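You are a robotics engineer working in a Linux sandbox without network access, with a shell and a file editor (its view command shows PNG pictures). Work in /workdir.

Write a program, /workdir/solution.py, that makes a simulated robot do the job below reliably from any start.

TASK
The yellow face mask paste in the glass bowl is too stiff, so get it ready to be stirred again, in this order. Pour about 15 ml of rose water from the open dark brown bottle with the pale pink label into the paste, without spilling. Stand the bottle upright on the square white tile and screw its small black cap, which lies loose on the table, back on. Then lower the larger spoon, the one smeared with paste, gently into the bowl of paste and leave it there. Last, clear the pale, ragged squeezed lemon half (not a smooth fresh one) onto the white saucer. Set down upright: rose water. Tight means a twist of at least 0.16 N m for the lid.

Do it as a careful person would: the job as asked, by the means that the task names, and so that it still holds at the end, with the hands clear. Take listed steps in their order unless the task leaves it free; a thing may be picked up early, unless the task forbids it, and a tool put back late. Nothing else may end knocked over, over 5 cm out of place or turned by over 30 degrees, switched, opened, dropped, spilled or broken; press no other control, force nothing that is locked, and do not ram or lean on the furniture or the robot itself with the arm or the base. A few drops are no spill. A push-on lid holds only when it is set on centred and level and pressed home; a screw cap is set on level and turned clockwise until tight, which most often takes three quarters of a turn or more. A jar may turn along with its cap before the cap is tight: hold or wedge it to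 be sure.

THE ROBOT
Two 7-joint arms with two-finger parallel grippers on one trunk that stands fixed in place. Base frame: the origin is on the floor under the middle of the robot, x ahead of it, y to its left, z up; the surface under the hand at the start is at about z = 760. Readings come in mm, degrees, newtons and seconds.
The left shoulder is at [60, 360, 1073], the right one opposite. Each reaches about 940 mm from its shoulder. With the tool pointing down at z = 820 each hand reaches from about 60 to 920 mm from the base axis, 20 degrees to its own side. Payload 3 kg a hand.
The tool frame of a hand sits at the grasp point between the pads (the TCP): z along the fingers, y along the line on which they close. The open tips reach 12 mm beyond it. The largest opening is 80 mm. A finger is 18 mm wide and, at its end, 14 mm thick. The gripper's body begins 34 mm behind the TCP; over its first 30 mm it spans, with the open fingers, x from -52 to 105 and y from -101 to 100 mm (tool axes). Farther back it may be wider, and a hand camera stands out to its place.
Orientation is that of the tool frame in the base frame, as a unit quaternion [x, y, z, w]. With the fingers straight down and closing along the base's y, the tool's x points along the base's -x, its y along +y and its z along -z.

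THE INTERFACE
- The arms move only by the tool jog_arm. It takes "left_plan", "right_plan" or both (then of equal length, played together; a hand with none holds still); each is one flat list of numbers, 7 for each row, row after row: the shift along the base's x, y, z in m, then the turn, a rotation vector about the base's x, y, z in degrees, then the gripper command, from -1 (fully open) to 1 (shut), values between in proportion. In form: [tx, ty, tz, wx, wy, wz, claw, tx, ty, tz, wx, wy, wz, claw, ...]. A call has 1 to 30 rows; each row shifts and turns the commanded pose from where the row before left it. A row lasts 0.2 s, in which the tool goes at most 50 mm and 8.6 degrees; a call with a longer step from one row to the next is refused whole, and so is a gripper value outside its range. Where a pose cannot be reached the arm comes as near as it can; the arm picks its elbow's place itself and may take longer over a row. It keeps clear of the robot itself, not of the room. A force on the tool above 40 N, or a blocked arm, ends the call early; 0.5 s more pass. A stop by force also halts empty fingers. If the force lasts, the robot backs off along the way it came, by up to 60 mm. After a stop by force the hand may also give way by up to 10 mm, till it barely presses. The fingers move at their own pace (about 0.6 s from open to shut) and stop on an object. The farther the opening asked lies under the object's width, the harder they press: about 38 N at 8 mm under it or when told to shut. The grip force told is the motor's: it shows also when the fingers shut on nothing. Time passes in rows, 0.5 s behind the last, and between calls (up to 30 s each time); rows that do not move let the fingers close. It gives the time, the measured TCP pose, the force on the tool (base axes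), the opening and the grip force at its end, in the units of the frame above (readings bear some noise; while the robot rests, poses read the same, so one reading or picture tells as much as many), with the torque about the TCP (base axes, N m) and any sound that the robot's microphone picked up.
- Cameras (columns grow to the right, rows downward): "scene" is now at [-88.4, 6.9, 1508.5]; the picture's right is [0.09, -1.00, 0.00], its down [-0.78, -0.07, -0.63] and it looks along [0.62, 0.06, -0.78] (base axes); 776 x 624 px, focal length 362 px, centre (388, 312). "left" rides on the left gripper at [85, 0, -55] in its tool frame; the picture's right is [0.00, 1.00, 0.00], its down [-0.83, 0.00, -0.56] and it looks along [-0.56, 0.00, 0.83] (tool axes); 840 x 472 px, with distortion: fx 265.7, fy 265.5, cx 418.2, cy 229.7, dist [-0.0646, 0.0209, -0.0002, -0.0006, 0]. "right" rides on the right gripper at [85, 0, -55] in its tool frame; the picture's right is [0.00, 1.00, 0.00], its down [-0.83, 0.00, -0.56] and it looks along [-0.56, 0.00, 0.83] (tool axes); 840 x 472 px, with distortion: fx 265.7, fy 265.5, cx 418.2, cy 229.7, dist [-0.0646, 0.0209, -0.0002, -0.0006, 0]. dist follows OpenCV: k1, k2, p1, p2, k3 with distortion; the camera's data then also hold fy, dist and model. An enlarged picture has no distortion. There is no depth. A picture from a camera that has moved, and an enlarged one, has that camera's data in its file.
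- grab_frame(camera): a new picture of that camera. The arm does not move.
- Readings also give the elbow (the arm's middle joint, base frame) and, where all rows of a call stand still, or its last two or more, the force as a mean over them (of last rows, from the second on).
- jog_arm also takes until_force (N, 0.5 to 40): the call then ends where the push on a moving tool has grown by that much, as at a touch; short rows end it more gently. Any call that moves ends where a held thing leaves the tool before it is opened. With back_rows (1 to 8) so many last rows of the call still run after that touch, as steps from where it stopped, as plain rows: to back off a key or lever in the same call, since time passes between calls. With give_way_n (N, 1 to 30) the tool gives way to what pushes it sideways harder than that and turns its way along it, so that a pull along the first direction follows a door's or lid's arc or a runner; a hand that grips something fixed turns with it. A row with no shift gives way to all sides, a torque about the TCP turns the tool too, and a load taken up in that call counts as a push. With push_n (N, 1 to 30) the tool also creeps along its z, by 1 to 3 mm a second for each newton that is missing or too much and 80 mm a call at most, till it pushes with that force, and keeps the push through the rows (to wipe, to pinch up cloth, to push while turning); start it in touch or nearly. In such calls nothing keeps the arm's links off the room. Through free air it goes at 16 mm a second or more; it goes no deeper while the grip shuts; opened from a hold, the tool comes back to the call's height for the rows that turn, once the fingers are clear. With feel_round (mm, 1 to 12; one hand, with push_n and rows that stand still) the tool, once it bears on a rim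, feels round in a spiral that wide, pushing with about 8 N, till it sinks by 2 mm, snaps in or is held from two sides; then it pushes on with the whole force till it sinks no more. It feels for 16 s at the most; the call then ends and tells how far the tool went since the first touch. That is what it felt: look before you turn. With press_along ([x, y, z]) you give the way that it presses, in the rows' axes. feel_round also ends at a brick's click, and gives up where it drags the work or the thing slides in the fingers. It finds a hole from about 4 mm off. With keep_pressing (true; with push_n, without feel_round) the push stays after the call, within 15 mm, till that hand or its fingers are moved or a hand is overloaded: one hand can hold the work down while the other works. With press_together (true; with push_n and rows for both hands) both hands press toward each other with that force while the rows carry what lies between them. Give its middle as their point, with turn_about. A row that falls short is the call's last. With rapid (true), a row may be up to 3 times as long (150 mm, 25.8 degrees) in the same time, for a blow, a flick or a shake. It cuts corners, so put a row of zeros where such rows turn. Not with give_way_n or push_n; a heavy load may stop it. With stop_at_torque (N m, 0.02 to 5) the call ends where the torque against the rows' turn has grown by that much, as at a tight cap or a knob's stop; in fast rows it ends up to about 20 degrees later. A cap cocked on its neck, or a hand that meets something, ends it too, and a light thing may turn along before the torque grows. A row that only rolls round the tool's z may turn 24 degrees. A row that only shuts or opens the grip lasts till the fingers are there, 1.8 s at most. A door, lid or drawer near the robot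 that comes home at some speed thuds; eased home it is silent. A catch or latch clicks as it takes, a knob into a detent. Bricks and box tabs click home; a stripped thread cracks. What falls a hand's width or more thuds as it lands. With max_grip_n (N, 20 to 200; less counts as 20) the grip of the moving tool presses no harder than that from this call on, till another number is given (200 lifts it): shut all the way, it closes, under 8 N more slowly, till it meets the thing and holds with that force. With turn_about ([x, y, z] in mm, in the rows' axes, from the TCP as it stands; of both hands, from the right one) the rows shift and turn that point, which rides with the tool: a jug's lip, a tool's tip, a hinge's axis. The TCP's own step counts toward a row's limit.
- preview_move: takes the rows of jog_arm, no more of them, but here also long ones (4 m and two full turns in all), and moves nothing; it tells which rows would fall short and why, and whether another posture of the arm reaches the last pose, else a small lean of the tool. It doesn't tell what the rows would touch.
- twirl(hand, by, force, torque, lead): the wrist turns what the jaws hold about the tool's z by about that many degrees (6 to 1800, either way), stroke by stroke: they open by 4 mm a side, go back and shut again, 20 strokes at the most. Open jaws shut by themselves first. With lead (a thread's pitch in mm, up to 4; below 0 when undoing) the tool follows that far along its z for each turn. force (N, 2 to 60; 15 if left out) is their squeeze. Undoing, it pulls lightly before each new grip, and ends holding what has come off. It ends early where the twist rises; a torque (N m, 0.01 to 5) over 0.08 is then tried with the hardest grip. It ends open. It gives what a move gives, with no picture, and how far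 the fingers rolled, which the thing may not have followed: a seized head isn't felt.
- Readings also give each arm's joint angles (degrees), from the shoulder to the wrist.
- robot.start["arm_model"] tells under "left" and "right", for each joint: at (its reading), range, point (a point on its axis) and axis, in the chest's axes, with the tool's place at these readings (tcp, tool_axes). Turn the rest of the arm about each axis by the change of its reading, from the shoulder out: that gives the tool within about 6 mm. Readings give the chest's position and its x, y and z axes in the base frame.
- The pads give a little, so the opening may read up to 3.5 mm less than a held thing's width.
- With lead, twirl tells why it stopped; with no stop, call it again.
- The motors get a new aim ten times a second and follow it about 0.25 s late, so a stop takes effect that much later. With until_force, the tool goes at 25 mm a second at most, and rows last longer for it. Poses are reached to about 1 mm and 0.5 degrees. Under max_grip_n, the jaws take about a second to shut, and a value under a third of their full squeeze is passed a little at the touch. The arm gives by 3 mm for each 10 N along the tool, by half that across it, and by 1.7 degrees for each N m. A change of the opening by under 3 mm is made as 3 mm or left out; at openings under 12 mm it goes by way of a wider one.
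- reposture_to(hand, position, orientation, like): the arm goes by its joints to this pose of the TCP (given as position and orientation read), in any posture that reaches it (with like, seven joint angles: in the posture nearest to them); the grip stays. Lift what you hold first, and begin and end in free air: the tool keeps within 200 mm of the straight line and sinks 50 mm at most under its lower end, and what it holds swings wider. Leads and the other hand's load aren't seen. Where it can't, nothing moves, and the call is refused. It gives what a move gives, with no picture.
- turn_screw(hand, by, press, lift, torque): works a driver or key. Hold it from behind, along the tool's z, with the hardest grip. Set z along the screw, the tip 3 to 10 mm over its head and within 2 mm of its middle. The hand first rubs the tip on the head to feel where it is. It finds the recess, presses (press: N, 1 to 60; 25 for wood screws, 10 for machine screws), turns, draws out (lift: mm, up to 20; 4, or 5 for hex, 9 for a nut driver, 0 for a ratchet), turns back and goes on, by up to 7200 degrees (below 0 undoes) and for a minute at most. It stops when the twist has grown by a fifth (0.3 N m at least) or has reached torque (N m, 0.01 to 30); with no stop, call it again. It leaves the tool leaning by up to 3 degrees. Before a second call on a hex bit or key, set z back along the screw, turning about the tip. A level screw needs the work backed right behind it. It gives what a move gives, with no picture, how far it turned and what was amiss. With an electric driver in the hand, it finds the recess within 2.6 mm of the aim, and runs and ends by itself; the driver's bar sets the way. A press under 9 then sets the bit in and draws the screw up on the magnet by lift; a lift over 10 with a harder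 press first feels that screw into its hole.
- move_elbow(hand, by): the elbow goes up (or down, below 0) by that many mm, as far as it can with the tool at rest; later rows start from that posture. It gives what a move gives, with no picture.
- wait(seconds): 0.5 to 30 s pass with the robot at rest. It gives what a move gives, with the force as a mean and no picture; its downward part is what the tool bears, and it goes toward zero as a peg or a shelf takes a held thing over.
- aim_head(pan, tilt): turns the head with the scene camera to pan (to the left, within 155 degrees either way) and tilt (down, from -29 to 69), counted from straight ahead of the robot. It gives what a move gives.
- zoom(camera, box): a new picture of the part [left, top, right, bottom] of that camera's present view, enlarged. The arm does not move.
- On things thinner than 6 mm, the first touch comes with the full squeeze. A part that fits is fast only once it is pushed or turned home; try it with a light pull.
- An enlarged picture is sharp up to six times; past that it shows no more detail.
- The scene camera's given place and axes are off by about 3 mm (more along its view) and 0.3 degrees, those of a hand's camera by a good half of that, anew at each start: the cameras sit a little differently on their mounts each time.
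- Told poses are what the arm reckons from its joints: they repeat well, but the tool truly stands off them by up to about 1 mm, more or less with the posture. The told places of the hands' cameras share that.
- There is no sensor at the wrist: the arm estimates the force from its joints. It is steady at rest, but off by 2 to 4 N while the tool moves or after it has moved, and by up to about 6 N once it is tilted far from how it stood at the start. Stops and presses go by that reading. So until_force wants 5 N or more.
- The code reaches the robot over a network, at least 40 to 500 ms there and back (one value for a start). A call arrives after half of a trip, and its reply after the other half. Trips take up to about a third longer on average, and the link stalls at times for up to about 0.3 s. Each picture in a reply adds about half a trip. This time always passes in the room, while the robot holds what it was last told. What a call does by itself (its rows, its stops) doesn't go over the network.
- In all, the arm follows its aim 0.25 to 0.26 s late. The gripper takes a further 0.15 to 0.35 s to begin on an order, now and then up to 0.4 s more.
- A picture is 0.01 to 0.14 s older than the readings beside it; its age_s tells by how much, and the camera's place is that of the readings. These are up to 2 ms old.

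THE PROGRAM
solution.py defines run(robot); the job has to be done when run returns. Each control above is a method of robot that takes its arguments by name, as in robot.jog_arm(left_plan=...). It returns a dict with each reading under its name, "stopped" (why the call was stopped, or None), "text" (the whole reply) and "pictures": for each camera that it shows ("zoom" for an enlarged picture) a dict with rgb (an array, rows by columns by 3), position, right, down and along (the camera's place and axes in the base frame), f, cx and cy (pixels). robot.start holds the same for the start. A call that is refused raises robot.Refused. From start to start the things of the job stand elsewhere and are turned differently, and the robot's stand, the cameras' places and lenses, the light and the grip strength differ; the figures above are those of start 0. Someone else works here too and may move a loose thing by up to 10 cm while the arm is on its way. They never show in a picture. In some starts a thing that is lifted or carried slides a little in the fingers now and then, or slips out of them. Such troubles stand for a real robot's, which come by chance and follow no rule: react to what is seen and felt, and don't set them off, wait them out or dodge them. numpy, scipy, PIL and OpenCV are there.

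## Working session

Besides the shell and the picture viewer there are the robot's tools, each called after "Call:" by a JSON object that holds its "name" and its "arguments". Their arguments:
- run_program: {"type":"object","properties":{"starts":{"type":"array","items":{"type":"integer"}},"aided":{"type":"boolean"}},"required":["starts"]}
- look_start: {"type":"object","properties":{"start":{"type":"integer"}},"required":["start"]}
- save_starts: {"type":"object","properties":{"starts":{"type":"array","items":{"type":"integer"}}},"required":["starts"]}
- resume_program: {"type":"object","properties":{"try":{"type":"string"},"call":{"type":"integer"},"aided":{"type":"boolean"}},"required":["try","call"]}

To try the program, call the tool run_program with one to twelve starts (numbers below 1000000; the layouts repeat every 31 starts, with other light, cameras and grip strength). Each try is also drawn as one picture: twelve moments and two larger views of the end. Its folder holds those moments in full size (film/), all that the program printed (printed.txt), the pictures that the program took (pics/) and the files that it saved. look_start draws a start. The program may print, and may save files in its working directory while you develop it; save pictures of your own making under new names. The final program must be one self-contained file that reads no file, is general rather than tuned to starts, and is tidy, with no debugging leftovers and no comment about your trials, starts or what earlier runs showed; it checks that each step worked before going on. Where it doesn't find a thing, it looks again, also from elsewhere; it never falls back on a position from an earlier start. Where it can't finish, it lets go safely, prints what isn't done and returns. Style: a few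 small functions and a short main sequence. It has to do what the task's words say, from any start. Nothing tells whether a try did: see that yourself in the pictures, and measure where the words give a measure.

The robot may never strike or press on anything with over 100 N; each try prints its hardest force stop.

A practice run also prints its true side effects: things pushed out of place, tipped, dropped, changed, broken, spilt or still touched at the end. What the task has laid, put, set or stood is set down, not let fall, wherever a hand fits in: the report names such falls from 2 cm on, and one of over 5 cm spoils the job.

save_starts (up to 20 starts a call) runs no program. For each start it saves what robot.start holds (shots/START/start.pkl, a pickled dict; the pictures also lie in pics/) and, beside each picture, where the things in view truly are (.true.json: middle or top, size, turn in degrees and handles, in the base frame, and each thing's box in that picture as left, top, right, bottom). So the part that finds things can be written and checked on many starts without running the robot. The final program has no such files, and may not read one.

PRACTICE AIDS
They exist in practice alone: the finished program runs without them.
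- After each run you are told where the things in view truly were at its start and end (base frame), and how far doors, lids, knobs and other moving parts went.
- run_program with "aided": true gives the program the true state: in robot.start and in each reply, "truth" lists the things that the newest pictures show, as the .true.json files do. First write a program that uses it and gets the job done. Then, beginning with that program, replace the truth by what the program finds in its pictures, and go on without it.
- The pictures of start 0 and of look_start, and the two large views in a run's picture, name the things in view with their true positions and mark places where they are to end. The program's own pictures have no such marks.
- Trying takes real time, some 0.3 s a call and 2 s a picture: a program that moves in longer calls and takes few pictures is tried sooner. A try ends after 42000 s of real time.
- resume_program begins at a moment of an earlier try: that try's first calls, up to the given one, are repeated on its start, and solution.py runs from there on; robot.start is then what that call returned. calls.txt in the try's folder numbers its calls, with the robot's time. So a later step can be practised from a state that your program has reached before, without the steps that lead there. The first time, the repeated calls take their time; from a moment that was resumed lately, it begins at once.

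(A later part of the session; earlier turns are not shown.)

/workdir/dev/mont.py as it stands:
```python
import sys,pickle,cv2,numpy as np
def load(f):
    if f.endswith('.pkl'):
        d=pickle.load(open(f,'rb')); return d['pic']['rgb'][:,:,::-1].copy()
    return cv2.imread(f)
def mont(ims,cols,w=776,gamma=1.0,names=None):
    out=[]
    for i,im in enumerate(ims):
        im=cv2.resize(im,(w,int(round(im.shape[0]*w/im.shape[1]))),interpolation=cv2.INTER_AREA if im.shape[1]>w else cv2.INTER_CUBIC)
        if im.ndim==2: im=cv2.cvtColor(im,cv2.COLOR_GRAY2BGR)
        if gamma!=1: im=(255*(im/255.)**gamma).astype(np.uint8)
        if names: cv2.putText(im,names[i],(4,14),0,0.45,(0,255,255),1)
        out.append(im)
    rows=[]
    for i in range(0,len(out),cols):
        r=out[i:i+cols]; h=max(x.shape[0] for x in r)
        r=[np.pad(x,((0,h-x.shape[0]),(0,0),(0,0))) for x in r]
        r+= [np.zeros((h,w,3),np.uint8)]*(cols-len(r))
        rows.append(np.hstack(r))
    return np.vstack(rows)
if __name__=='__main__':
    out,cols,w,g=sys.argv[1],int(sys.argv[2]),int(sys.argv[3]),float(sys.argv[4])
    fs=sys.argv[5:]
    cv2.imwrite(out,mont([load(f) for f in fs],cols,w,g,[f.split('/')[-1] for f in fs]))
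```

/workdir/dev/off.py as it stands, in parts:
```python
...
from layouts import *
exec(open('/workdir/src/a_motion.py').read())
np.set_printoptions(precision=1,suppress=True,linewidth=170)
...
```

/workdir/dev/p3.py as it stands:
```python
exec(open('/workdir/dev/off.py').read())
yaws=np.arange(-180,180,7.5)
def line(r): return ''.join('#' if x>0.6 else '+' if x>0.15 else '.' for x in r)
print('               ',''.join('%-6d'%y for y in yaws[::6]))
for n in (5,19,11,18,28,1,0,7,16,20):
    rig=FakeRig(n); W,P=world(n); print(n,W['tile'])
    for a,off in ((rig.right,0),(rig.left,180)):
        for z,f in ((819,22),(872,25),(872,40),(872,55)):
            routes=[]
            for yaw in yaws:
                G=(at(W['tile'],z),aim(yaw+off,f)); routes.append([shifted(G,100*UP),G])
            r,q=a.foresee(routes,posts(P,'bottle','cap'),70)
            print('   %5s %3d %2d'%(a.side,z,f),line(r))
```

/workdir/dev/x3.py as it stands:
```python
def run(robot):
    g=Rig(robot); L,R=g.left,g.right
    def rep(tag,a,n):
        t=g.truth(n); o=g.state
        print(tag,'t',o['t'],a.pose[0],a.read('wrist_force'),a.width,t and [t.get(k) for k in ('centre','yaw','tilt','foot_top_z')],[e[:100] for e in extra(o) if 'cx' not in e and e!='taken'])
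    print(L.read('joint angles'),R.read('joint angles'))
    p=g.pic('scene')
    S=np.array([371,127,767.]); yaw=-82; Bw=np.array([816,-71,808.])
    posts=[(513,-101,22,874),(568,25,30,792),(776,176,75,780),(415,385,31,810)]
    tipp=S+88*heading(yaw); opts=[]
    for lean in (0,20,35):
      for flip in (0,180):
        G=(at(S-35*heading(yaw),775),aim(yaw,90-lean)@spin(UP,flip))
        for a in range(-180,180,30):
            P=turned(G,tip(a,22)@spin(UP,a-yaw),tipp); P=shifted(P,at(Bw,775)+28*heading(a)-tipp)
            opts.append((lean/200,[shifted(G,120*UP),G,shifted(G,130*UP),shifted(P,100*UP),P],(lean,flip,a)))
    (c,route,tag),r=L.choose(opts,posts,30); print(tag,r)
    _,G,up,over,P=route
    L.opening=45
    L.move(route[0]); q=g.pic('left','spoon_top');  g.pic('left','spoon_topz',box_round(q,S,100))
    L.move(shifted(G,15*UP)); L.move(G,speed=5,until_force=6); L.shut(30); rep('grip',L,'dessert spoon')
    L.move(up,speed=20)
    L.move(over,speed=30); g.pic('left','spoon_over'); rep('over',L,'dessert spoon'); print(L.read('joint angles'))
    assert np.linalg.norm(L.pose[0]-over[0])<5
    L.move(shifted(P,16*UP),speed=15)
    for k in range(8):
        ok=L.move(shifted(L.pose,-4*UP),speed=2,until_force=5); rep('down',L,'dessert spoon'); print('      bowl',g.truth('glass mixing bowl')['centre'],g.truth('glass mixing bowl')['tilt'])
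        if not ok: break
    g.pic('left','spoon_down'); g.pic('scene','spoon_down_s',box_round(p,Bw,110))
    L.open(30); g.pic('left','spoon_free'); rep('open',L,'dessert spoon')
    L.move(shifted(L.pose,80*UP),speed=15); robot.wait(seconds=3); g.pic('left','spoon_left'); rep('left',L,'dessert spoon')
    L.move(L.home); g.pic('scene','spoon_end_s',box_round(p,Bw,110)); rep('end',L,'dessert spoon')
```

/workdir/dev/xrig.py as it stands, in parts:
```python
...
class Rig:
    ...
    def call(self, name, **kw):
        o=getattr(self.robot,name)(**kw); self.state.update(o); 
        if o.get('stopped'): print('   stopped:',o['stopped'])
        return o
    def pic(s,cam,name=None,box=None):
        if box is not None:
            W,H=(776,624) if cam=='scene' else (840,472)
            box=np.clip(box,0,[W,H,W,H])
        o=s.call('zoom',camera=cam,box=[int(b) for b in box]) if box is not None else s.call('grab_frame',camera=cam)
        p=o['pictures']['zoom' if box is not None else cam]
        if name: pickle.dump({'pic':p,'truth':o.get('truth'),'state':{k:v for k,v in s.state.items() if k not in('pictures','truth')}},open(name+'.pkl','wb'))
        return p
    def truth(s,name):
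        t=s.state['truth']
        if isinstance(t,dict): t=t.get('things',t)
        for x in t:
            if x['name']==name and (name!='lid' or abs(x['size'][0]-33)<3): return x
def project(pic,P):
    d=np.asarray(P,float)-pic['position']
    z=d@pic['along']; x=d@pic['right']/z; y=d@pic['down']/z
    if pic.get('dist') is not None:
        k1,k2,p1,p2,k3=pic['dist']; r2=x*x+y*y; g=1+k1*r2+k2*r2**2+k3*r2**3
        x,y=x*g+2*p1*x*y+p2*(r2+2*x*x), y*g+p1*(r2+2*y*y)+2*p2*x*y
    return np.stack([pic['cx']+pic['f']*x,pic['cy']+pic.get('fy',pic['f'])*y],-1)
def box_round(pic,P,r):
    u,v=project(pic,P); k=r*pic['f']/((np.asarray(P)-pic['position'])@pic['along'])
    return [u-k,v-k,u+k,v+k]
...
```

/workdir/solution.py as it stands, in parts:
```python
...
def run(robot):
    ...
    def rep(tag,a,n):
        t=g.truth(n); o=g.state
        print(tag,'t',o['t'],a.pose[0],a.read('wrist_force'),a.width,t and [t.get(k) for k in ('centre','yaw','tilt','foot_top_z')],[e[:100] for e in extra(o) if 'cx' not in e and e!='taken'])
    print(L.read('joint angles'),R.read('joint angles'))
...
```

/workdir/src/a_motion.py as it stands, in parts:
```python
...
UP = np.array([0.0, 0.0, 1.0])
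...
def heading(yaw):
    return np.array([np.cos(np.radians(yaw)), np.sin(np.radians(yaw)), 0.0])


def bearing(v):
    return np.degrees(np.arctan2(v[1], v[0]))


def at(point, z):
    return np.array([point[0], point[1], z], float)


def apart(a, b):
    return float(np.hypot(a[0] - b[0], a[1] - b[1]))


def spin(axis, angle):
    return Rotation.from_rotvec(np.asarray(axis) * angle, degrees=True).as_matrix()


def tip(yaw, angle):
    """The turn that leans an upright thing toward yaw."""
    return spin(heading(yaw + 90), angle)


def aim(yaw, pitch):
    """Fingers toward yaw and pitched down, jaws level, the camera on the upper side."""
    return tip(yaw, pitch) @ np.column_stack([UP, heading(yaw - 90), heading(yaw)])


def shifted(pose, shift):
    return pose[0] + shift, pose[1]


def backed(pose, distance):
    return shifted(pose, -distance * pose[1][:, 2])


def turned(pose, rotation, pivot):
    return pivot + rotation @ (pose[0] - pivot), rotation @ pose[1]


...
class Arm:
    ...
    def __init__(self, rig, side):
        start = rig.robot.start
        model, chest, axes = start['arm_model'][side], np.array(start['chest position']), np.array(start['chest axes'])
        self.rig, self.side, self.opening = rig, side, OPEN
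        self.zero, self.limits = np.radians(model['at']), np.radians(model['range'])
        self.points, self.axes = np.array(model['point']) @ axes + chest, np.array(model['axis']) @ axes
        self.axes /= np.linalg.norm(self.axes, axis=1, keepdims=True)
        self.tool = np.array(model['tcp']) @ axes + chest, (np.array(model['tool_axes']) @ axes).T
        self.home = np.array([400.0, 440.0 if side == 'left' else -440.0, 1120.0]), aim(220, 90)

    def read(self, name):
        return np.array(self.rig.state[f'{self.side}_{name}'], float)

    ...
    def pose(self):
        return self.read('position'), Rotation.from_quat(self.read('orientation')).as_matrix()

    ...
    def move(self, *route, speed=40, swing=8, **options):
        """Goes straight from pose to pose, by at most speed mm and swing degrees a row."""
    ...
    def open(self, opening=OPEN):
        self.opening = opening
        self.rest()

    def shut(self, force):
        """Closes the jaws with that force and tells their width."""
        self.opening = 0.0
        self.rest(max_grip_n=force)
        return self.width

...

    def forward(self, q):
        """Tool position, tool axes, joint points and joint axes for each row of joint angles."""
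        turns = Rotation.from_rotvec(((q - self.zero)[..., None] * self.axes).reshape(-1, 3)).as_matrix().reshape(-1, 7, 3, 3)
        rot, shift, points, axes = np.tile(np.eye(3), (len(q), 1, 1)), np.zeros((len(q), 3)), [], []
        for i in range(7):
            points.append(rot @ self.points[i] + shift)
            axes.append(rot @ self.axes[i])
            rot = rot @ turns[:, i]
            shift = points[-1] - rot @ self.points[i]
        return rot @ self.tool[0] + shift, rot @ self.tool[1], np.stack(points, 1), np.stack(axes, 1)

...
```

```bash
cd /workdir; python3 - <<'E'
s=open('src/a_motion.py').read()
s=s.replace('''        self.home = np.array([400.0, 440.0 if side == 'left' else -440.0, 1120.0]), aim(220, 90)
''','''        self.sign = 1 if side == 'left' else -1
        self.home = np.array([400.0, 440.0 * self.sign, 1120.0]), aim(180 - 25 * self.sign, 90)
''')
s=s.replace('''    def forward(self, q):''','''    def winding(self, pose):
        """The hand's turn about the vertical, counted on the side that the wrist can turn to."""
        m = pose[1] @ aim(0, 90).T
        middle = bearing(pose[0] - self.points[0]) + 180 - 33 * self.sign
        return middle + (bearing([m[0, 0] + m[1, 1], m[1, 0] - m[0, 1]]) - middle + 180) % 360 - 180

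    def transit(self, a, b):
        """Poses from a to b that turn the long way round where the wrist needs it."""
        turn = self.winding(b) - self.winding(a)
        lean = Rotation.from_matrix(spin(UP, -turn) @ b[1] @ a[1].T).as_rotvec(degrees=True)
        return [(a[0] + (b[0] - a[0]) * k, spin(UP, turn * k) @ spin(lean, k) @ a[1]) for k in (1 / 3, 2 / 3, 1)]

    def forward(self, q):''')
open('src/a_motion.py','w').write(s)
s=open('dev/p3.py').read()
s=s.replace("routes.append([shifted(G,100*UP),G])","routes.append(a.transit(a.pose,shifted(G,100*UP))+[G])")
open('dev/p3.py','w').write(s)
s=open('dev/x3.py').read()
s=s.replace("[shifted(G,120*UP),G,shifted(G,130*UP),shifted(P,100*UP),P]","L.transit(L.pose,shifted(G,120*UP))+[G,shifted(G,130*UP)]+L.transit(shifted(G,130*UP),shifted(P,100*UP))+[P]")
s=s.replace("_,G,up,over,P=route","G,up=route[3:5]; over,P=route[-2:]").replace("L.move(route[0]);","L.move(*route[:3]);").replace("L.move(over,speed=30)","L.move(*route[5:8],speed=30)").replace("    p=g.pic('scene')\n","    p=g.pic('scene'); L.move(L.home)\n").replace("L.move(L.home); g.pic('scene','spoon_end","L.move(*L.transit(L.pose,L.home)); g.pic('scene','spoon_end")
open('dev/x3.py','w').write(s)
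E
python3 dev/p3.py | grep -v "right 872"; cat src/a_motion.py dev/xrig.py dev/x3.py > solution.py
```

```text
                -180  -135  -90   -45   0     45    90    135   
5 [ 342. -227.  763.]
   right 819 22 ##################++.................+##########
    left 819 22 ########................############......+#####
    left 872 25 ########+..............#############.....+######
    left 872 40 ##########...........###############..++########
    left 872 55 ##########........#################+..##########
19 [ 392. -237.  763.]
   right 819 22 ###################+++...............+##########
    left 819 22 #######..................+##########......+#####
    left 872 25 ########.................###########.....+######
    left 872 40 ########...............+############+###########
    left 872 55 #######..............#############++..##########
11 [ 343. -118.  763.]
   right 819 22 ######################+++.........++++##########
    left 819 22 ###############...+#################......+#####
    left 872 25 ####################################......+#####
    left 872 40 ####################################.....+######
    left 872 55 ####################################....########
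18 [ 419. -311.  763.]
   right 819 22 #################+++...........+++##############
    left 819 22 ####........................########......######
    left 872 25 ####+.......................########.....+######
    left 872 40 #####......................###########+#########
    left 872 55 ###.......................+######++..###########
28 [ 479. -354.  763.]
   right 819 22 ####################+++......+##################
    left 819 22 ##.............................#####.....+######
    left 872 25 ##.............................#####....+#######
    left 872 40 #..............................#####+###########
    left 872 55 ...............................##+...+#######...
1 [508. -89. 763.]
   right 819 22 #######+++################+......###############
    left 819 22 ###########..............+#####+++####......+###
    left 872 25 ############.............#############......+###
    left 872 40 ##############........+###############.....#####
    left 872 55 ######################################...#######
0 [ 605. -195.  763.]
   right 819 22 ......##################+......################+
    left 819 22 ######.........................#######......####
    left 872 25 ######.........................#######.....+####
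    left 872 40 #######.......................###########+######
    left 872 55 #######......................+######+..+########
7 [ 616. -224.  763.]
   right 819 22 ......##################+......################.
    left 819 22 ####+...........................######.....+####
    left 872 25 #####...........................######.....#####
    left 872 40 #####..........................#################
    left 872 55 #####..........................#####+..+########
16 [ 716. -187.  763.]
   right 819 22 ...........+############+......##########+......
    left 819 22 ###................................####.....####
    left 872 25 ####...............................####..++#####
    left 872 40 ###+...............................####+########
    left 872 55 ###................................++...########
20 [ 640. -284.  763.]
   right 819 22 ......#################+......###############...
    left 819 22 #..................................###....+#####
    left 872 25 ##................................####...#######
    left 872 40 ##................................+###+#########
    left 872 55 +......................................#########
```

Call:
{"name": "resume_program", "arguments": {"try": "runs/016_start2", "call": 87, "aided": true}}

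```text
start 2: the program ran to its end; ended at 215 s after 30 calls; force stops 0; side effects: none; picture: runs/018_start2/film.png
truly, at the start (base frame, mm): rose water bottle middle [569.0, -248.0, 811.0], turned 38.0 degrees; glass mixing bowl middle [816.0, -71.0, 784.0], turned 4.0 degrees; white test tile middle [512.0, -106.0, 763.0], turned 52.0 degrees; dessert spoon middle [371.0, 127.0, 767.0], turned -82.0 degrees; squeezed lemon half middle [568.0, 25.0, 775.0]; saucer middle [776.0, 176.0, 770.0], turned -129.0 degrees; empty glass bowl middle [575.0, 375.0, 784.0], turned 90.0 degrees; lid middle [390.0, -90.0, 770.0], turned 90.0 degrees; dial middle [415.0, 385.0, 808.0], turned to 0.0 degrees (shut 0.0, open 355.0); lid middle [305.0, -555.0, 841.0], turned 110.0 degrees; teaspoon middle [435.0, -535.0, 767.0], turned 98.0 degrees; kitchen timer middle [415.0, 385.0, 777.0], turned 70.0 degrees; lid middle [565.0, 500.0, 842.0], turned 90.0 degrees
truly, at the end (base frame, mm): rose water bottle middle [513.0, -101.0, 818.0], turned 2.0 degrees; glass mixing bowl middle [818.0, -72.0, 784.0], turned 4.0 degrees; white test tile middle [512.0, -106.0, 763.0], turned 52.0 degrees; dessert spoon middle [776.0, -47.0, 803.0], turned -33.0 degrees; squeezed lemon half middle [568.0, 25.0, 775.0]; saucer middle [776.0, 176.0, 770.0], turned -129.0 degrees; lid middle [305.0, -555.0, 841.0], turned 110.0 degrees; dial middle [415.0, 385.0, 808.0], turned to 0.0 degrees (shut 0.0, open 355.0); lid middle [565.0, 500.0, 842.0], turned 90.0 degrees; kitchen timer middle [415.0, 385.0, 777.0], turned 70.0 degrees; cornflour tub middle [305.0, -555.0, 801.0], turned 110.0 degrees; kitchen scale middle [365.0, 535.0, 769.0], turned 90.0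 degrees; teaspoon middle [435.0, -535.0, 767.0], turned 98.0 degrees; lid middle [310.0, -675.0, 852.0], turned 125.0 degrees; small glass jar middle [565.0, 500.0, 803.0], turned 90.0 degrees; kitchen scale tare button middle [451.0, 590.0, 779.0], slid to -0.0 (shut 0.0, open 2.0)
truly, parts that move: dial turns from 0 (shut) to 355 (open) degrees: 0 at the start, 0 to 0 on the way, 0 at the end; kitchen scale tare button slides from 0 (shut) to 2 (open) mm: -0 at the start, -0 to -0 on the way, -0 at the end
[ -9.9 -37.7  -2.8 146.6  -1.6  71.1  28.2] [-14.2 -37.7   0.9 146.6   0.6  71.3 -53.9]
(20, 0, -30) 0.4188202436891458
grip t 173.0 [366.5 162.5 774.8] [ 0.3 -0.3 -0.5] 9.4 [[371.0, 127.0, 767.0], -82.0, 0, [760.0, 774.0]] []
over t 185.0 [745.3 -29.8 928.6] [-0.3  2.8 -1.5] 9.4 [[772.0, -45.0, 908.0], -29.0, 22, [868.0, 947.0]] []
[  13.9   65.1   37.7   44.1  -34.2   80.4 -170.3]
down t 189.0 [744.  -29.2 840.7] [-1.3  2.3  0.6] 9.4 [[770.0, -45.0, 820.0], -30.0, 22, [781.0, 859.0]] []
      bowl [816.0, -71.0, 784.0] 0
down t 190.5 [743.1 -29.1 837. ] [-0.1  0.6 -1.5] 9.4 [[769.0, -44.0, 816.0], -30.0, 22, [777.0, 855.0]] []
      bowl [816.0, -71.0, 784.0] 0
down t 191.9 [743.5 -29.  832.8] [ 0.3  1.6 -0.6] 9.4 [[769.0, -44.0, 812.0], -30.0, 22, [773.0, 851.0]] []
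      bowl [816.0, -71.0, 784.0] 0
down t 193.4 [743.1 -29.  829. ] [ 1.6  1.4 -0.7] 9.4 [[769.0, -44.0, 808.0], -30.0, 22, [769.0, 847.0]] []
      bowl [816.0, -71.0, 784.0] 0
down t 194.8 [744.  -29.1 824.9] [ 0.5  0.3 -1.6] 9.4 [[770.0, -44.0, 804.0], -30.0, 22, [765.0, 843.0]] []
      bowl [816.0, -71.0, 784.0] 0
down t 196.3 [743.3 -29.2 821.5] [1.5 0.3 0.2] 9.4 [[769.0, -45.0, 801.0], -30.0, 22, [761.0, 840.0]] []
      bowl [814.0, -70.0, 786.0] 5
down t 197.7 [743.7 -29.3 818. ] [1.7 0.4 1.7] 9.4 [[770.0, -45.0, 799.0], -30.0, 19, [764.0, 834.0]] []
      bowl [815.0, -70.0, 787.0] 7
down t 199.2 [743.9 -29.4 814.6] [0.2 0.5 2.7] 9.4 [[771.0, -46.0, 799.0], -31.0, 15, [769.0, 828.0]] []
      bowl [814.0, -70.0, 787.0] 9
open t 201.5 [744.  -29.6 813.3] [-0.3 -0.1  0.6] 30.4 [[776.0, -47.0, 803.0], -33.0, 27, [757.0, 849.0]] []
left t 204.1 [743.8 -29.4 893.9] [ 1.1  0.3 -3.1] 30.4 [[776.0, -47.0, 803.0], -33.0, 27, [757.0, 849.0]] []
end t 214.1 [ 400.3  440.7 1118.8] [ 1.9 -2.   1. ] 30.4 [[776.0, -47.0, 803.0], -33.0, 27, [757.0, 849.0]] []
```

```bash
cd /workdir; d=runs/018_start2; python3 dev/mont.py m1.png 3 600 0.8 $d/spoon_top.pkl $d/spoon_topz.pkl $d/spoon_over.pkl $d/spoon_down.pkl $d/spoon_free.pkl $d/spoon_left.pkl $d/spoon_down_s.pkl $d/spoon_end_s.pkl; cat $d/calls.txt | sed -n 88,120p | tr '\n' ';'
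```

```text
88 159.5 s grab_frame;89 162.3 s jog_arm;90 167.3 s jog_arm;91 167.7 s grab_frame;92 168.2 s zoom;93 169.8 s jog_arm;94 171.5 s jog_arm;95 173.0 s jog_arm;96 175.3 s jog_arm;97 182.1 s jog_arm;98 185.0 s jog_arm;99 185.3 s grab_frame;100 187.6 s jog_arm;101 189.0 s jog_arm;102 190.5 s jog_arm;103 191.9 s jog_arm;104 193.4 s jog_arm;105 194.8 s jog_arm;106 196.3 s jog_arm;107 197.7 s jog_arm;108 199.2 s jog_arm;109 199.5 s grab_frame;110 200.0 s zoom;111 201.5 s jog_arm;112 201.8 s grab_frame;113 204.1 s jog_arm;114 207.9 s wait;115 208.2 s grab_frame;116 214.1 s jog_arm;117 214.4 s zoom;
```

View /workdir/m1.png

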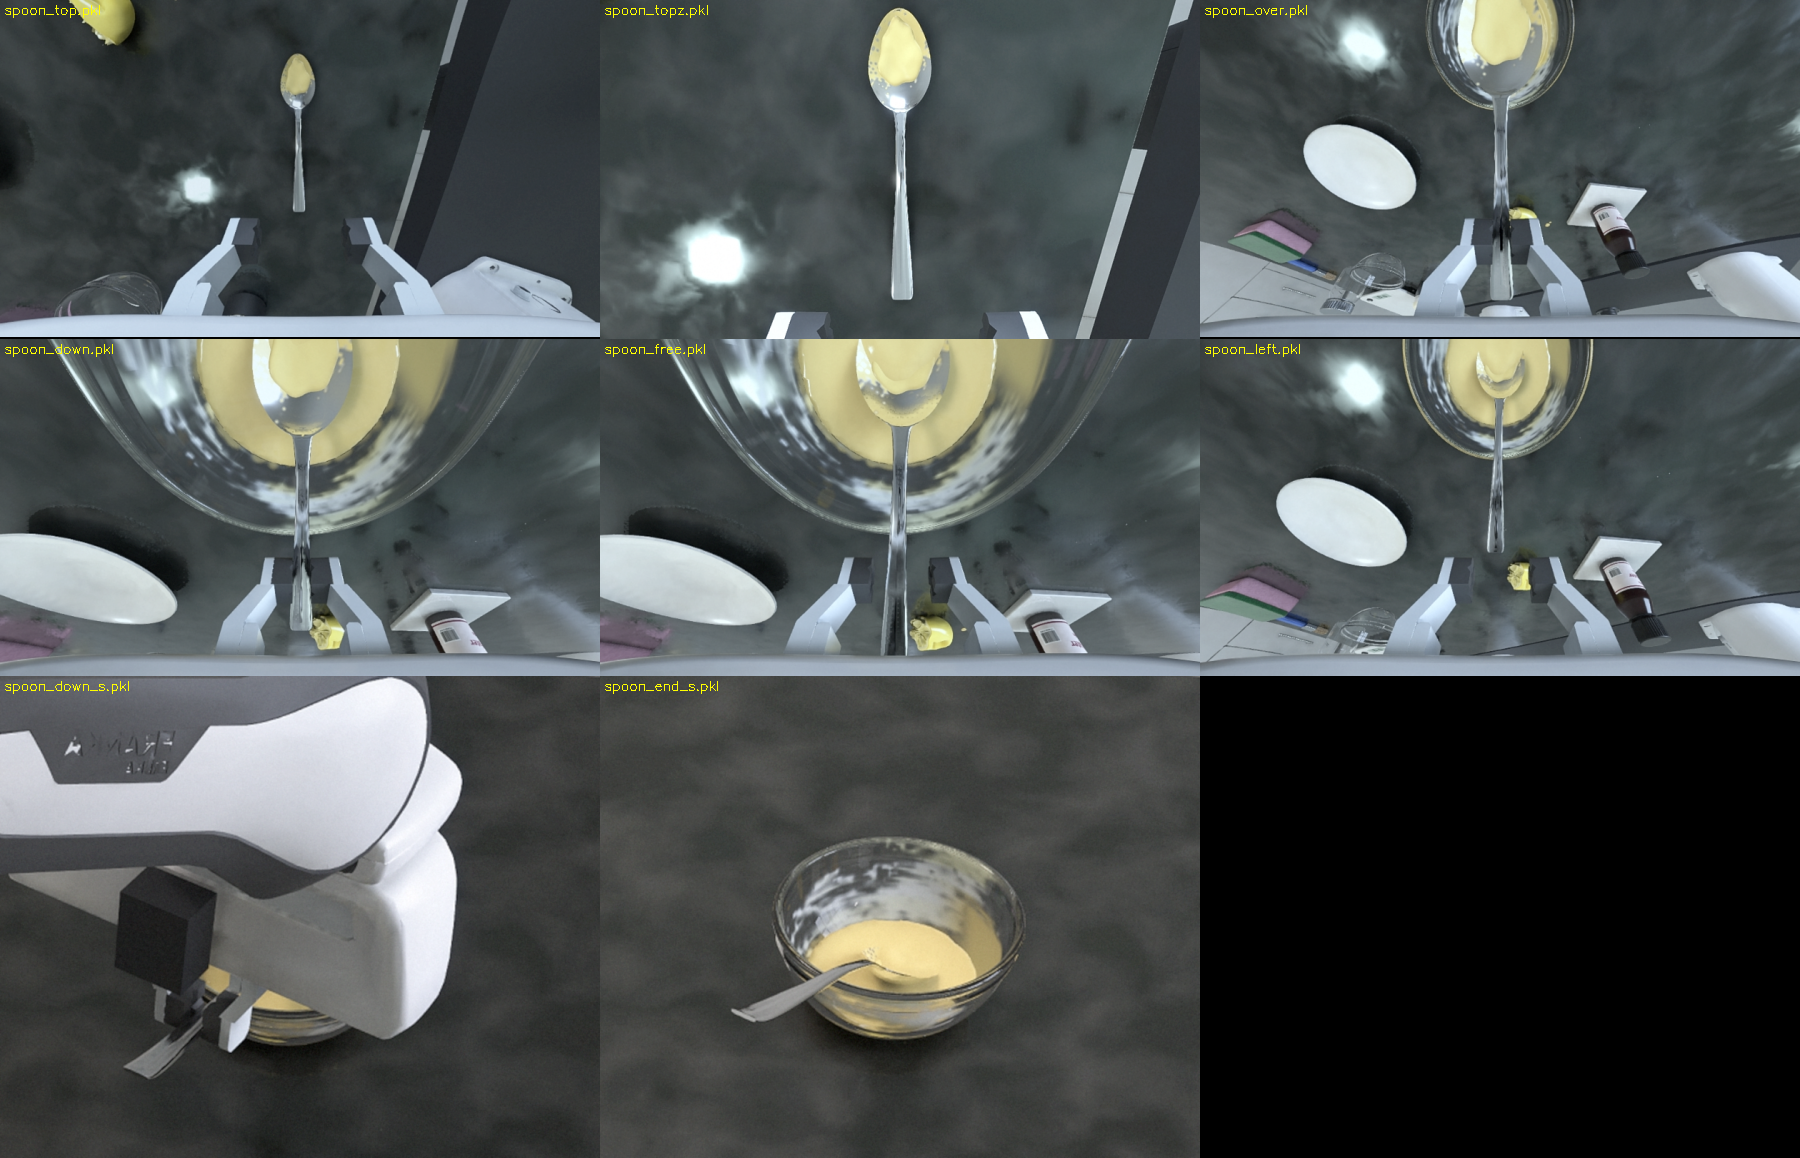

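```bash
cd /workdir; cat > dev/x4.py <<'E'
def run(robot):
    g=Rig(robot); L,R=g.left,g.right
    def rep(tag,a,n):
        t=g.truth(n); o=g.state; b=g.truth('glass mixing bowl')
        print(tag,'t',o['t'],a.pose[0],a.read('wrist_force'),a.width,t and [t.get(k) for k in ('centre','yaw','tilt','top_z')],b and (b['centre'],b['tilt'],round(apart(b['centre'],t['centre']),1)))
    g.pic('left')
    for back,z in ((45,807),(49,808),(53,808),(57,810)):
        t=g.truth('dessert spoon'); c=np.array(t['centre']); Bw=np.array(g.truth('glass mixing bowl')['centre'])
        P=turned(L.pose,tip(-30,26)@spin(UP,-30-t['yaw'])@tip(t['yaw'],-t['tilt']),c); P=shifted(P,at(Bw,z)-back*heading(-30)-c)
        L.move(shifted(P,15*UP),speed=15); L.move(P,speed=4); rep(f'back {back}',L,'dessert spoon')
        L.open(24); g.call('wait',seconds=2); rep('   open',L,'dessert spoon')
        if back<57: L.shut(25); L.move(shifted(L.pose,20*UP),speed=8); rep('   again',L,'dessert spoon')
    L.move(shifted(L.pose,100*UP),speed=15); g.call('wait',seconds=10); rep('left',L,'dessert spoon')
    M=np.array([568,25,777.]); S=np.array([776,176,770.])
    G=(M,aim(150,100)); L.opening=80
    L.move(*L.transit(L.pose,backed(G,120))); q=g.pic('left','lemon_top'); g.pic('left','lemon_topz',box_round(q,M,50))
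    L.move(shifted(G,40*UP)); L.move(G,speed=8,until_force=6); L.shut(20); rep('grip',L,'squeezed lemon half'); g.pic('left','lemon_held')
    L.move(shifted(G,70*UP),speed=15); rep('up',L,'squeezed lemon half')
    P=(at(S,777),aim(170,100))
    L.move(shifted(P,70*UP),speed=25); g.pic('left','lemon_over'); L.move(shifted(P,20*UP),speed=15); L.move(shifted(P,-2*UP),speed=3,until_force=5); rep('down',L,'squeezed lemon half')
    L.open(); rep('open',L,'squeezed lemon half'); L.move(shifted(P,100*UP),speed=15); g.pic('left','lemon_left'); rep('left',L,'squeezed lemon half')
    L.move(*L.transit(L.pose,L.home)); p=g.pic('scene'); g.pic('scene','end',box_round(p,(700,0,770),300))
E
cat src/a_motion.py dev/xrig.py dev/x4.py > solution.py
```

```text
(no output)
```

Call:
{"name": "resume_program", "arguments": {"try": "runs/018_start2", "call": 98, "aided": true}}

```text
start 2: the program ran to its end; ended at 271 s after 43 calls; force stops 0; side effects: dessert spoon was let fall 4 cm into its place; picture: runs/019_start2/film.png
truly, at the start (base frame, mm): rose water bottle middle [569.0, -248.0, 811.0], turned 38.0 degrees; glass mixing bowl middle [816.0, -71.0, 784.0], turned 4.0 degrees; white test tile middle [512.0, -106.0, 763.0], turned 52.0 degrees; dessert spoon middle [371.0, 127.0, 767.0], turned -82.0 degrees; squeezed lemon half middle [568.0, 25.0, 775.0]; saucer middle [776.0, 176.0, 770.0], turned -129.0 degrees; empty glass bowl middle [575.0, 375.0, 784.0], turned 90.0 degrees; lid middle [390.0, -90.0, 770.0], turned 90.0 degrees; dial middle [415.0, 385.0, 808.0], turned to 0.0 degrees (shut 0.0, open 355.0); lid middle [305.0, -555.0, 841.0], turned 110.0 degrees; teaspoon middle [435.0, -535.0, 767.0], turned 98.0 degrees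; kitchen timer middle [415.0, 385.0, 777.0], turned 70.0 degrees; lid middle [565.0, 500.0, 842.0], turned 90.0 degrees
truly, at the end (base frame, mm): rose water bottle middle [513.0, -101.0, 818.0], turned 2.0 degrees; glass mixing bowl middle [816.0, -71.0, 784.0], turned 4.0 degrees; white test tile middle [512.0, -106.0, 763.0], turned 52.0 degrees; dessert spoon middle [773.0, -47.0, 803.0], turned -31.0 degrees; squeezed lemon half middle [776.0, 174.0, 779.0]; saucer middle [776.0, 174.0, 770.0], turned -129.0 degrees; lid middle [305.0, -555.0, 841.0], turned 110.0 degrees; dial middle [415.0, 385.0, 808.0], turned to 0.0 degrees (shut 0.0, open 355.0); lid middle [565.0, 500.0, 842.0], turned 90.0 degrees; kitchen timer middle [415.0, 385.0, 777.0], turned 70.0 degrees; cornflour tub middle [305.0, -555.0, 801.0], turned 110.0 degrees; kitchen scale middle [365.0, 535.0, 769.0], turned 90.0 degrees; teaspoon middle [435.0, -535.0, 767.0], turned 98.0 degrees; lid middle [310.0, -675.0, 852.0], turned 125.0 degrees; small glass jar middle [565.0, 500.0, 803.0], turned 90.0 degrees; lid middle [425.0, -685.0, 829.0], turned 130.0 degrees
truly, parts that move: dial turns from 0 (shut) to 355 (open) degrees: 0 at the start, 0 to 0 on the way, 0 at the end
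back 45 t 189.3 [746.7 -31.  867.5] [-1.   2.1  0.3] 9.4 [[772.0, -46.0, 845.0], -30.0, 24, None] ([816.0, -71.0, 784.0], 0, 50.6)
   open t 193.5 [746.7 -30.9 867.4] [-1.   2.1  0.6] 24.6 [[773.0, -47.0, 803.0], -31.0, 27, None] ([816.0, -71.0, 784.0], 0, 49.2)
   again t 196.6 [746.6 -30.5 886.3] [ 1.3  0.4 -0.3] 0.0 [[773.0, -47.0, 803.0], -31.0, 27, None] ([816.0, -71.0, 784.0], 0, 49.2)
back 49 t 199.6 [746.1 -29.7 890.9] [-0.8  1.3 -1.4] 0.0 [[773.0, -47.0, 803.0], -31.0, 27, None] ([816.0, -71.0, 784.0], 0, 49.2)
   open t 203.9 [746.3 -29.6 891.3] [-1.   0.6 -0.7] 24.2 [[773.0, -47.0, 803.0], -31.0, 27, None] ([816.0, -71.0, 784.0], 0, 49.2)
   again t 207.2 [746.6 -29.  911.3] [ 0.5  3.6 -0.6] 0.0 [[773.0, -47.0, 803.0], -31.0, 27, None] ([816.0, -71.0, 784.0], 0, 49.2)
back 53 t 210.2 [742.  -26.  917.1] [2.2 1.  0.1] 0.0 [[773.0, -47.0, 803.0], -31.0, 27, None] ([816.0, -71.0, 784.0], 0, 49.2)
   open t 214.5 [741.  -25.8 916.4] [ 2.4  1.2 -0.7] 24.2 [[773.0, -47.0, 803.0], -31.0, 27, None] ([816.0, -71.0, 784.0], 0, 49.2)
   again t 217.6 [741.  -25.6 936.5] [ 2.6  0.4 -3. ] 0.0 [[773.0, -47.0, 803.0], -31.0, 27, None] ([816.0, -71.0, 784.0], 0, 49.2)
back 57 t 220.5 [733.4 -20.  943.3] [ 0.7  0.8 -2.1] 0.0 [[773.0, -47.0, 803.0], -31.0, 27, None] ([816.0, -71.0, 784.0], 0, 49.2)
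   open t 224.8 [733.2 -20.1 943.4] [ 0.9  0.9 -2.1] 24.2 [[773.0, -47.0, 803.0], -31.0, 27, None] ([816.0, -71.0, 784.0], 0, 49.2)
left t 237.9 [ 732.6  -20.  1043. ] [ 1.2  0.8 -2.4] 24.2 [[773.0, -47.0, 803.0], -31.0, 27, None] ([816.0, -71.0, 784.0], 0, 49.2)
grip t 251.7 [567.3  25.3 777.3] [0.9 0.5 1.2] 41.3 [[568.0, 25.0, 775.0], None, None, 793.0] ([816.0, -71.0, 784.0], 0, 265.9)
up t 254.0 [568.3  24.6 846.6] [ 0.6 -0.6 -2.1] 41.3 [[569.0, 25.0, 844.0], None, None, 862.0] ([816.0, -71.0, 784.0], 0, 265.0)
   stopped: stopped in row 7 (left hand): the force on the tool changed by as much as was asked; the commanded pose now lies on the row's line, as far along as the tool got
down t 261.5 [775.5 175.  782.3] [ 1.   0.4 -0.5] 41.3 [[777.0, 175.0, 780.0], None, None, 798.0] ([816.0, -71.0, 784.0], 0, 249.1)
open t 263.0 [776.3 174.9 785.1] [0.5 1.  2. ] 79.6 [[777.0, 174.0, 779.0], None, None, 796.0] ([816.0, -71.0, 784.0], 0, 248.1)
left t 265.3 [776.2 177.4 873.5] [ 1.1 -1.2 -2.7] 80.0 [[776.0, 174.0, 779.0], None, None, 796.0] ([816.0, -71.0, 784.0], 0, 248.2)
```

```bash
cd /workdir; d=runs/006_start2; python3 dev/mont.py m1.png 3 600 0.6 $d/l0.pkl $d/l1.pkl $d/l2.pkl $d/l0_full.pkl $d/t50_full.pkl $d/t74_b.pkl $d/t78_a.pkl $d/t82_a.pkl $d/t82_b.pkl; cat $d/printed.txt | cut -c1-250
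```

```text
t=23.1 go right [ 569. -248.  889.] err 1.2 mm 0.0 deg joints [-14.2, 23.6, 8.4, 126.9, 71.2, 70.7, 31.9] F [3.5, 0.6, -3.4] w 42.1
t=26.4 go right [802. -94. 879.] err 1.5 mm 0.4 deg joints [2.6, 49.0, 15.6, 86.4, 98.1, 36.2, 45.4] F [2.8, -0.1, -2.0] w 42.1
60 33.0 [36.0, 54.2, -26.7, 76.0, 34.9, 51.5, 118.7] [-0.2, 0.4, -1.3] []
    [-0.1, 0.0, -1.2] [0.01, 0.02, 0.01] []
65 39.4 [42.7, 60.6, -39.1, 70.8, 41.5, 60.2, 118.6] [0.7, 0.0, -1.2] []
    [0.5, -0.1, -0.8] [-0.09, 0.11, 0.03] []
70 45.7 [47.5, 68.2, -51.3, 64.9, 49.4, 69.3, 118.6] [-0.3, -0.8, -0.3] []
    [-0.2, -0.5, -0.2] [0.11, 0.1, -0.03] []
74 52.2 [49.6, 75.6, -62.5, 59.4, 57.3, 78.1, 118.7] [1.0, -0.2, -0.1] []
    [1.0, -0.3, 0.0] [0.01, 0.14, -0.08] []
78 58.5 [50.1, 88.8, -84.4, 51.6, 76.8, 91.1, 119.0] [1.0, -0.1, 0.5] []
    [1.2, 0.0, 0.6] [0.09, 0.08, -0.08] []
82 65.0 [48.7, 98.7, -103.7, 49.8, 94.8, 100.5, 118.9] [0.8, 0.4, 1.2] []
    [1.0, 0.5, 1.0] [0.09, 0.1, -0.11] []
```

View /workdir/m1.png

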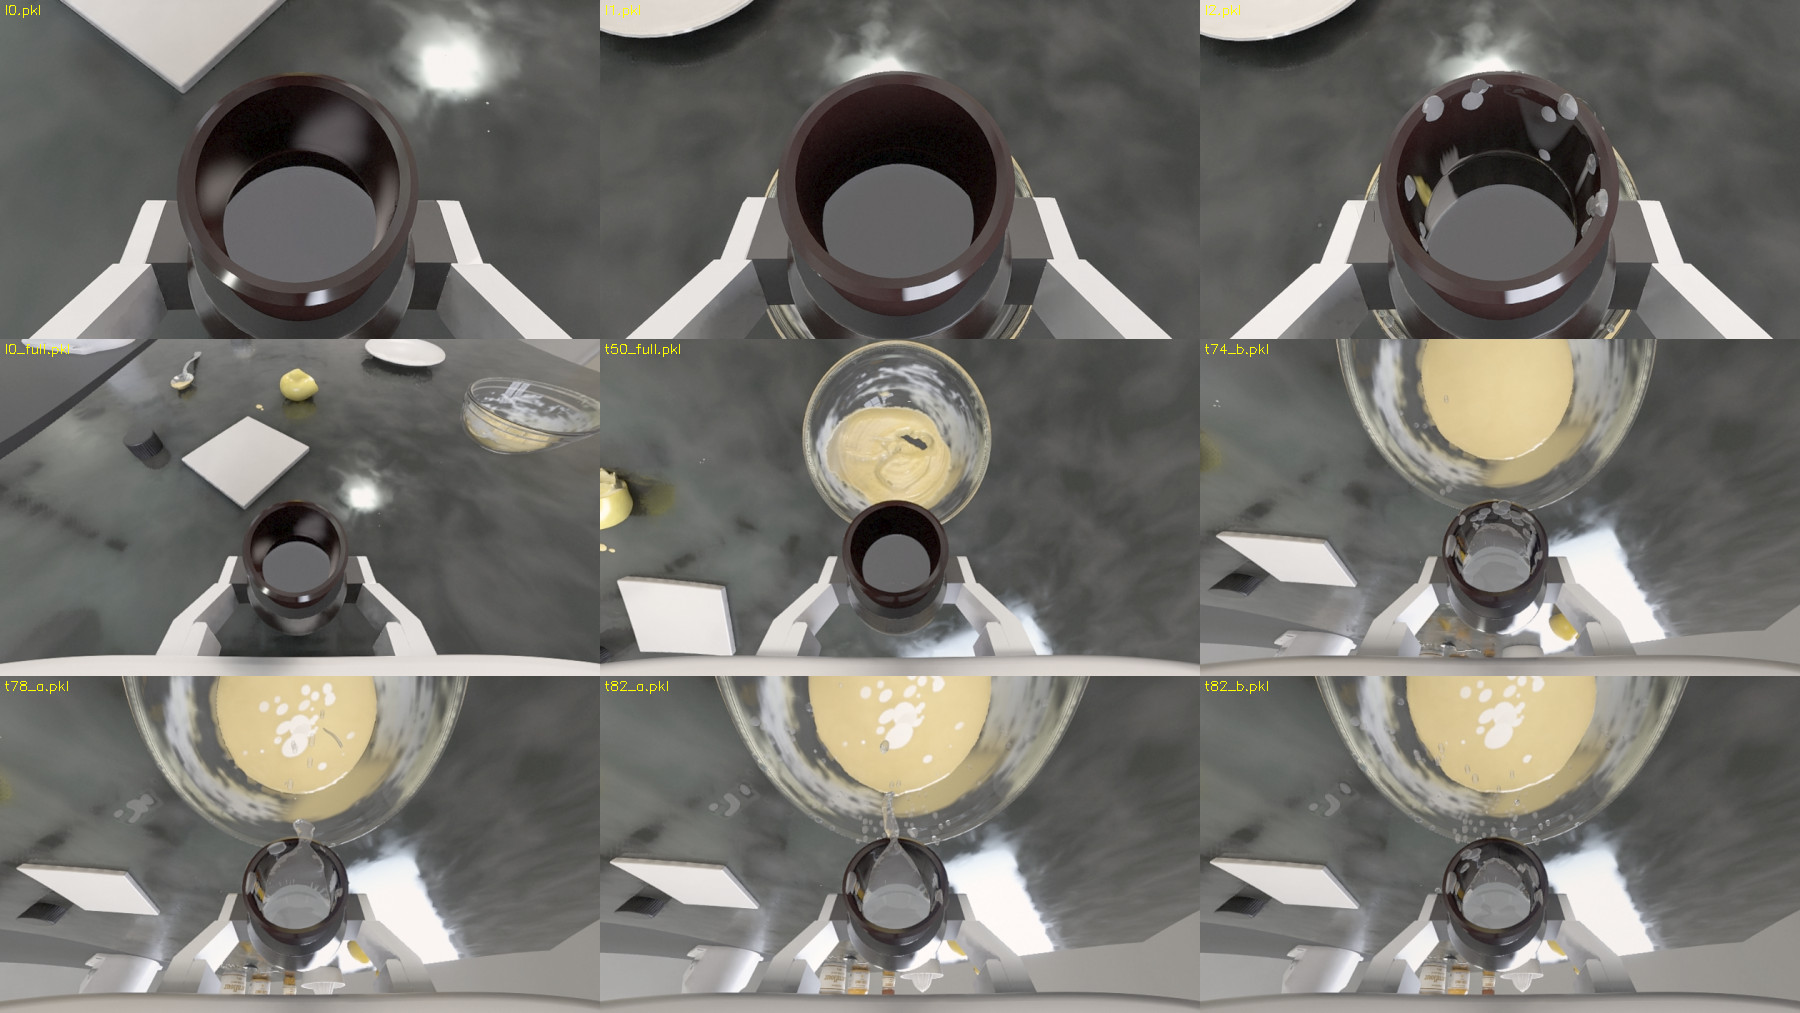

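```bash
cd /workdir; cat > dev/x5.py <<'E'
def run(robot):
    g=Rig(robot); L,R=g.left,g.right
    for a in (L,R): a.move(*a.transit(a.pose,a.home))
    g.call('aim_head',pan=0,tilt=48)
    p=g.pic('scene','full')
    def box(x0,x1,y0,y1):
        uv=project(p,np.array([(x,y,z) for x in(x0,x1) for y in(y0,y1) for z in(760,870)],float)); return [*uv.min(0),*uv.max(0)]
    g.pic('scene','all',box(260,1040,-450,450))
    k=0
    for x0,x1 in ((270,620),(580,1050)):
        for y0,y1 in ((-450,-110),(-190,150),(80,450)):
            g.pic('scene',f'z{k}',box(x0,x1,y0,y1)); k+=1
    g.pic('left','lhome'); g.pic('right','rhome')
    R.move((np.array([470,-100,1060.]),aim(180,70))); g.pic('right','rmid')
E
cat src/a_motion.py dev/xrig.py dev/x5.py > solution.py
```

```text
(no output)
```

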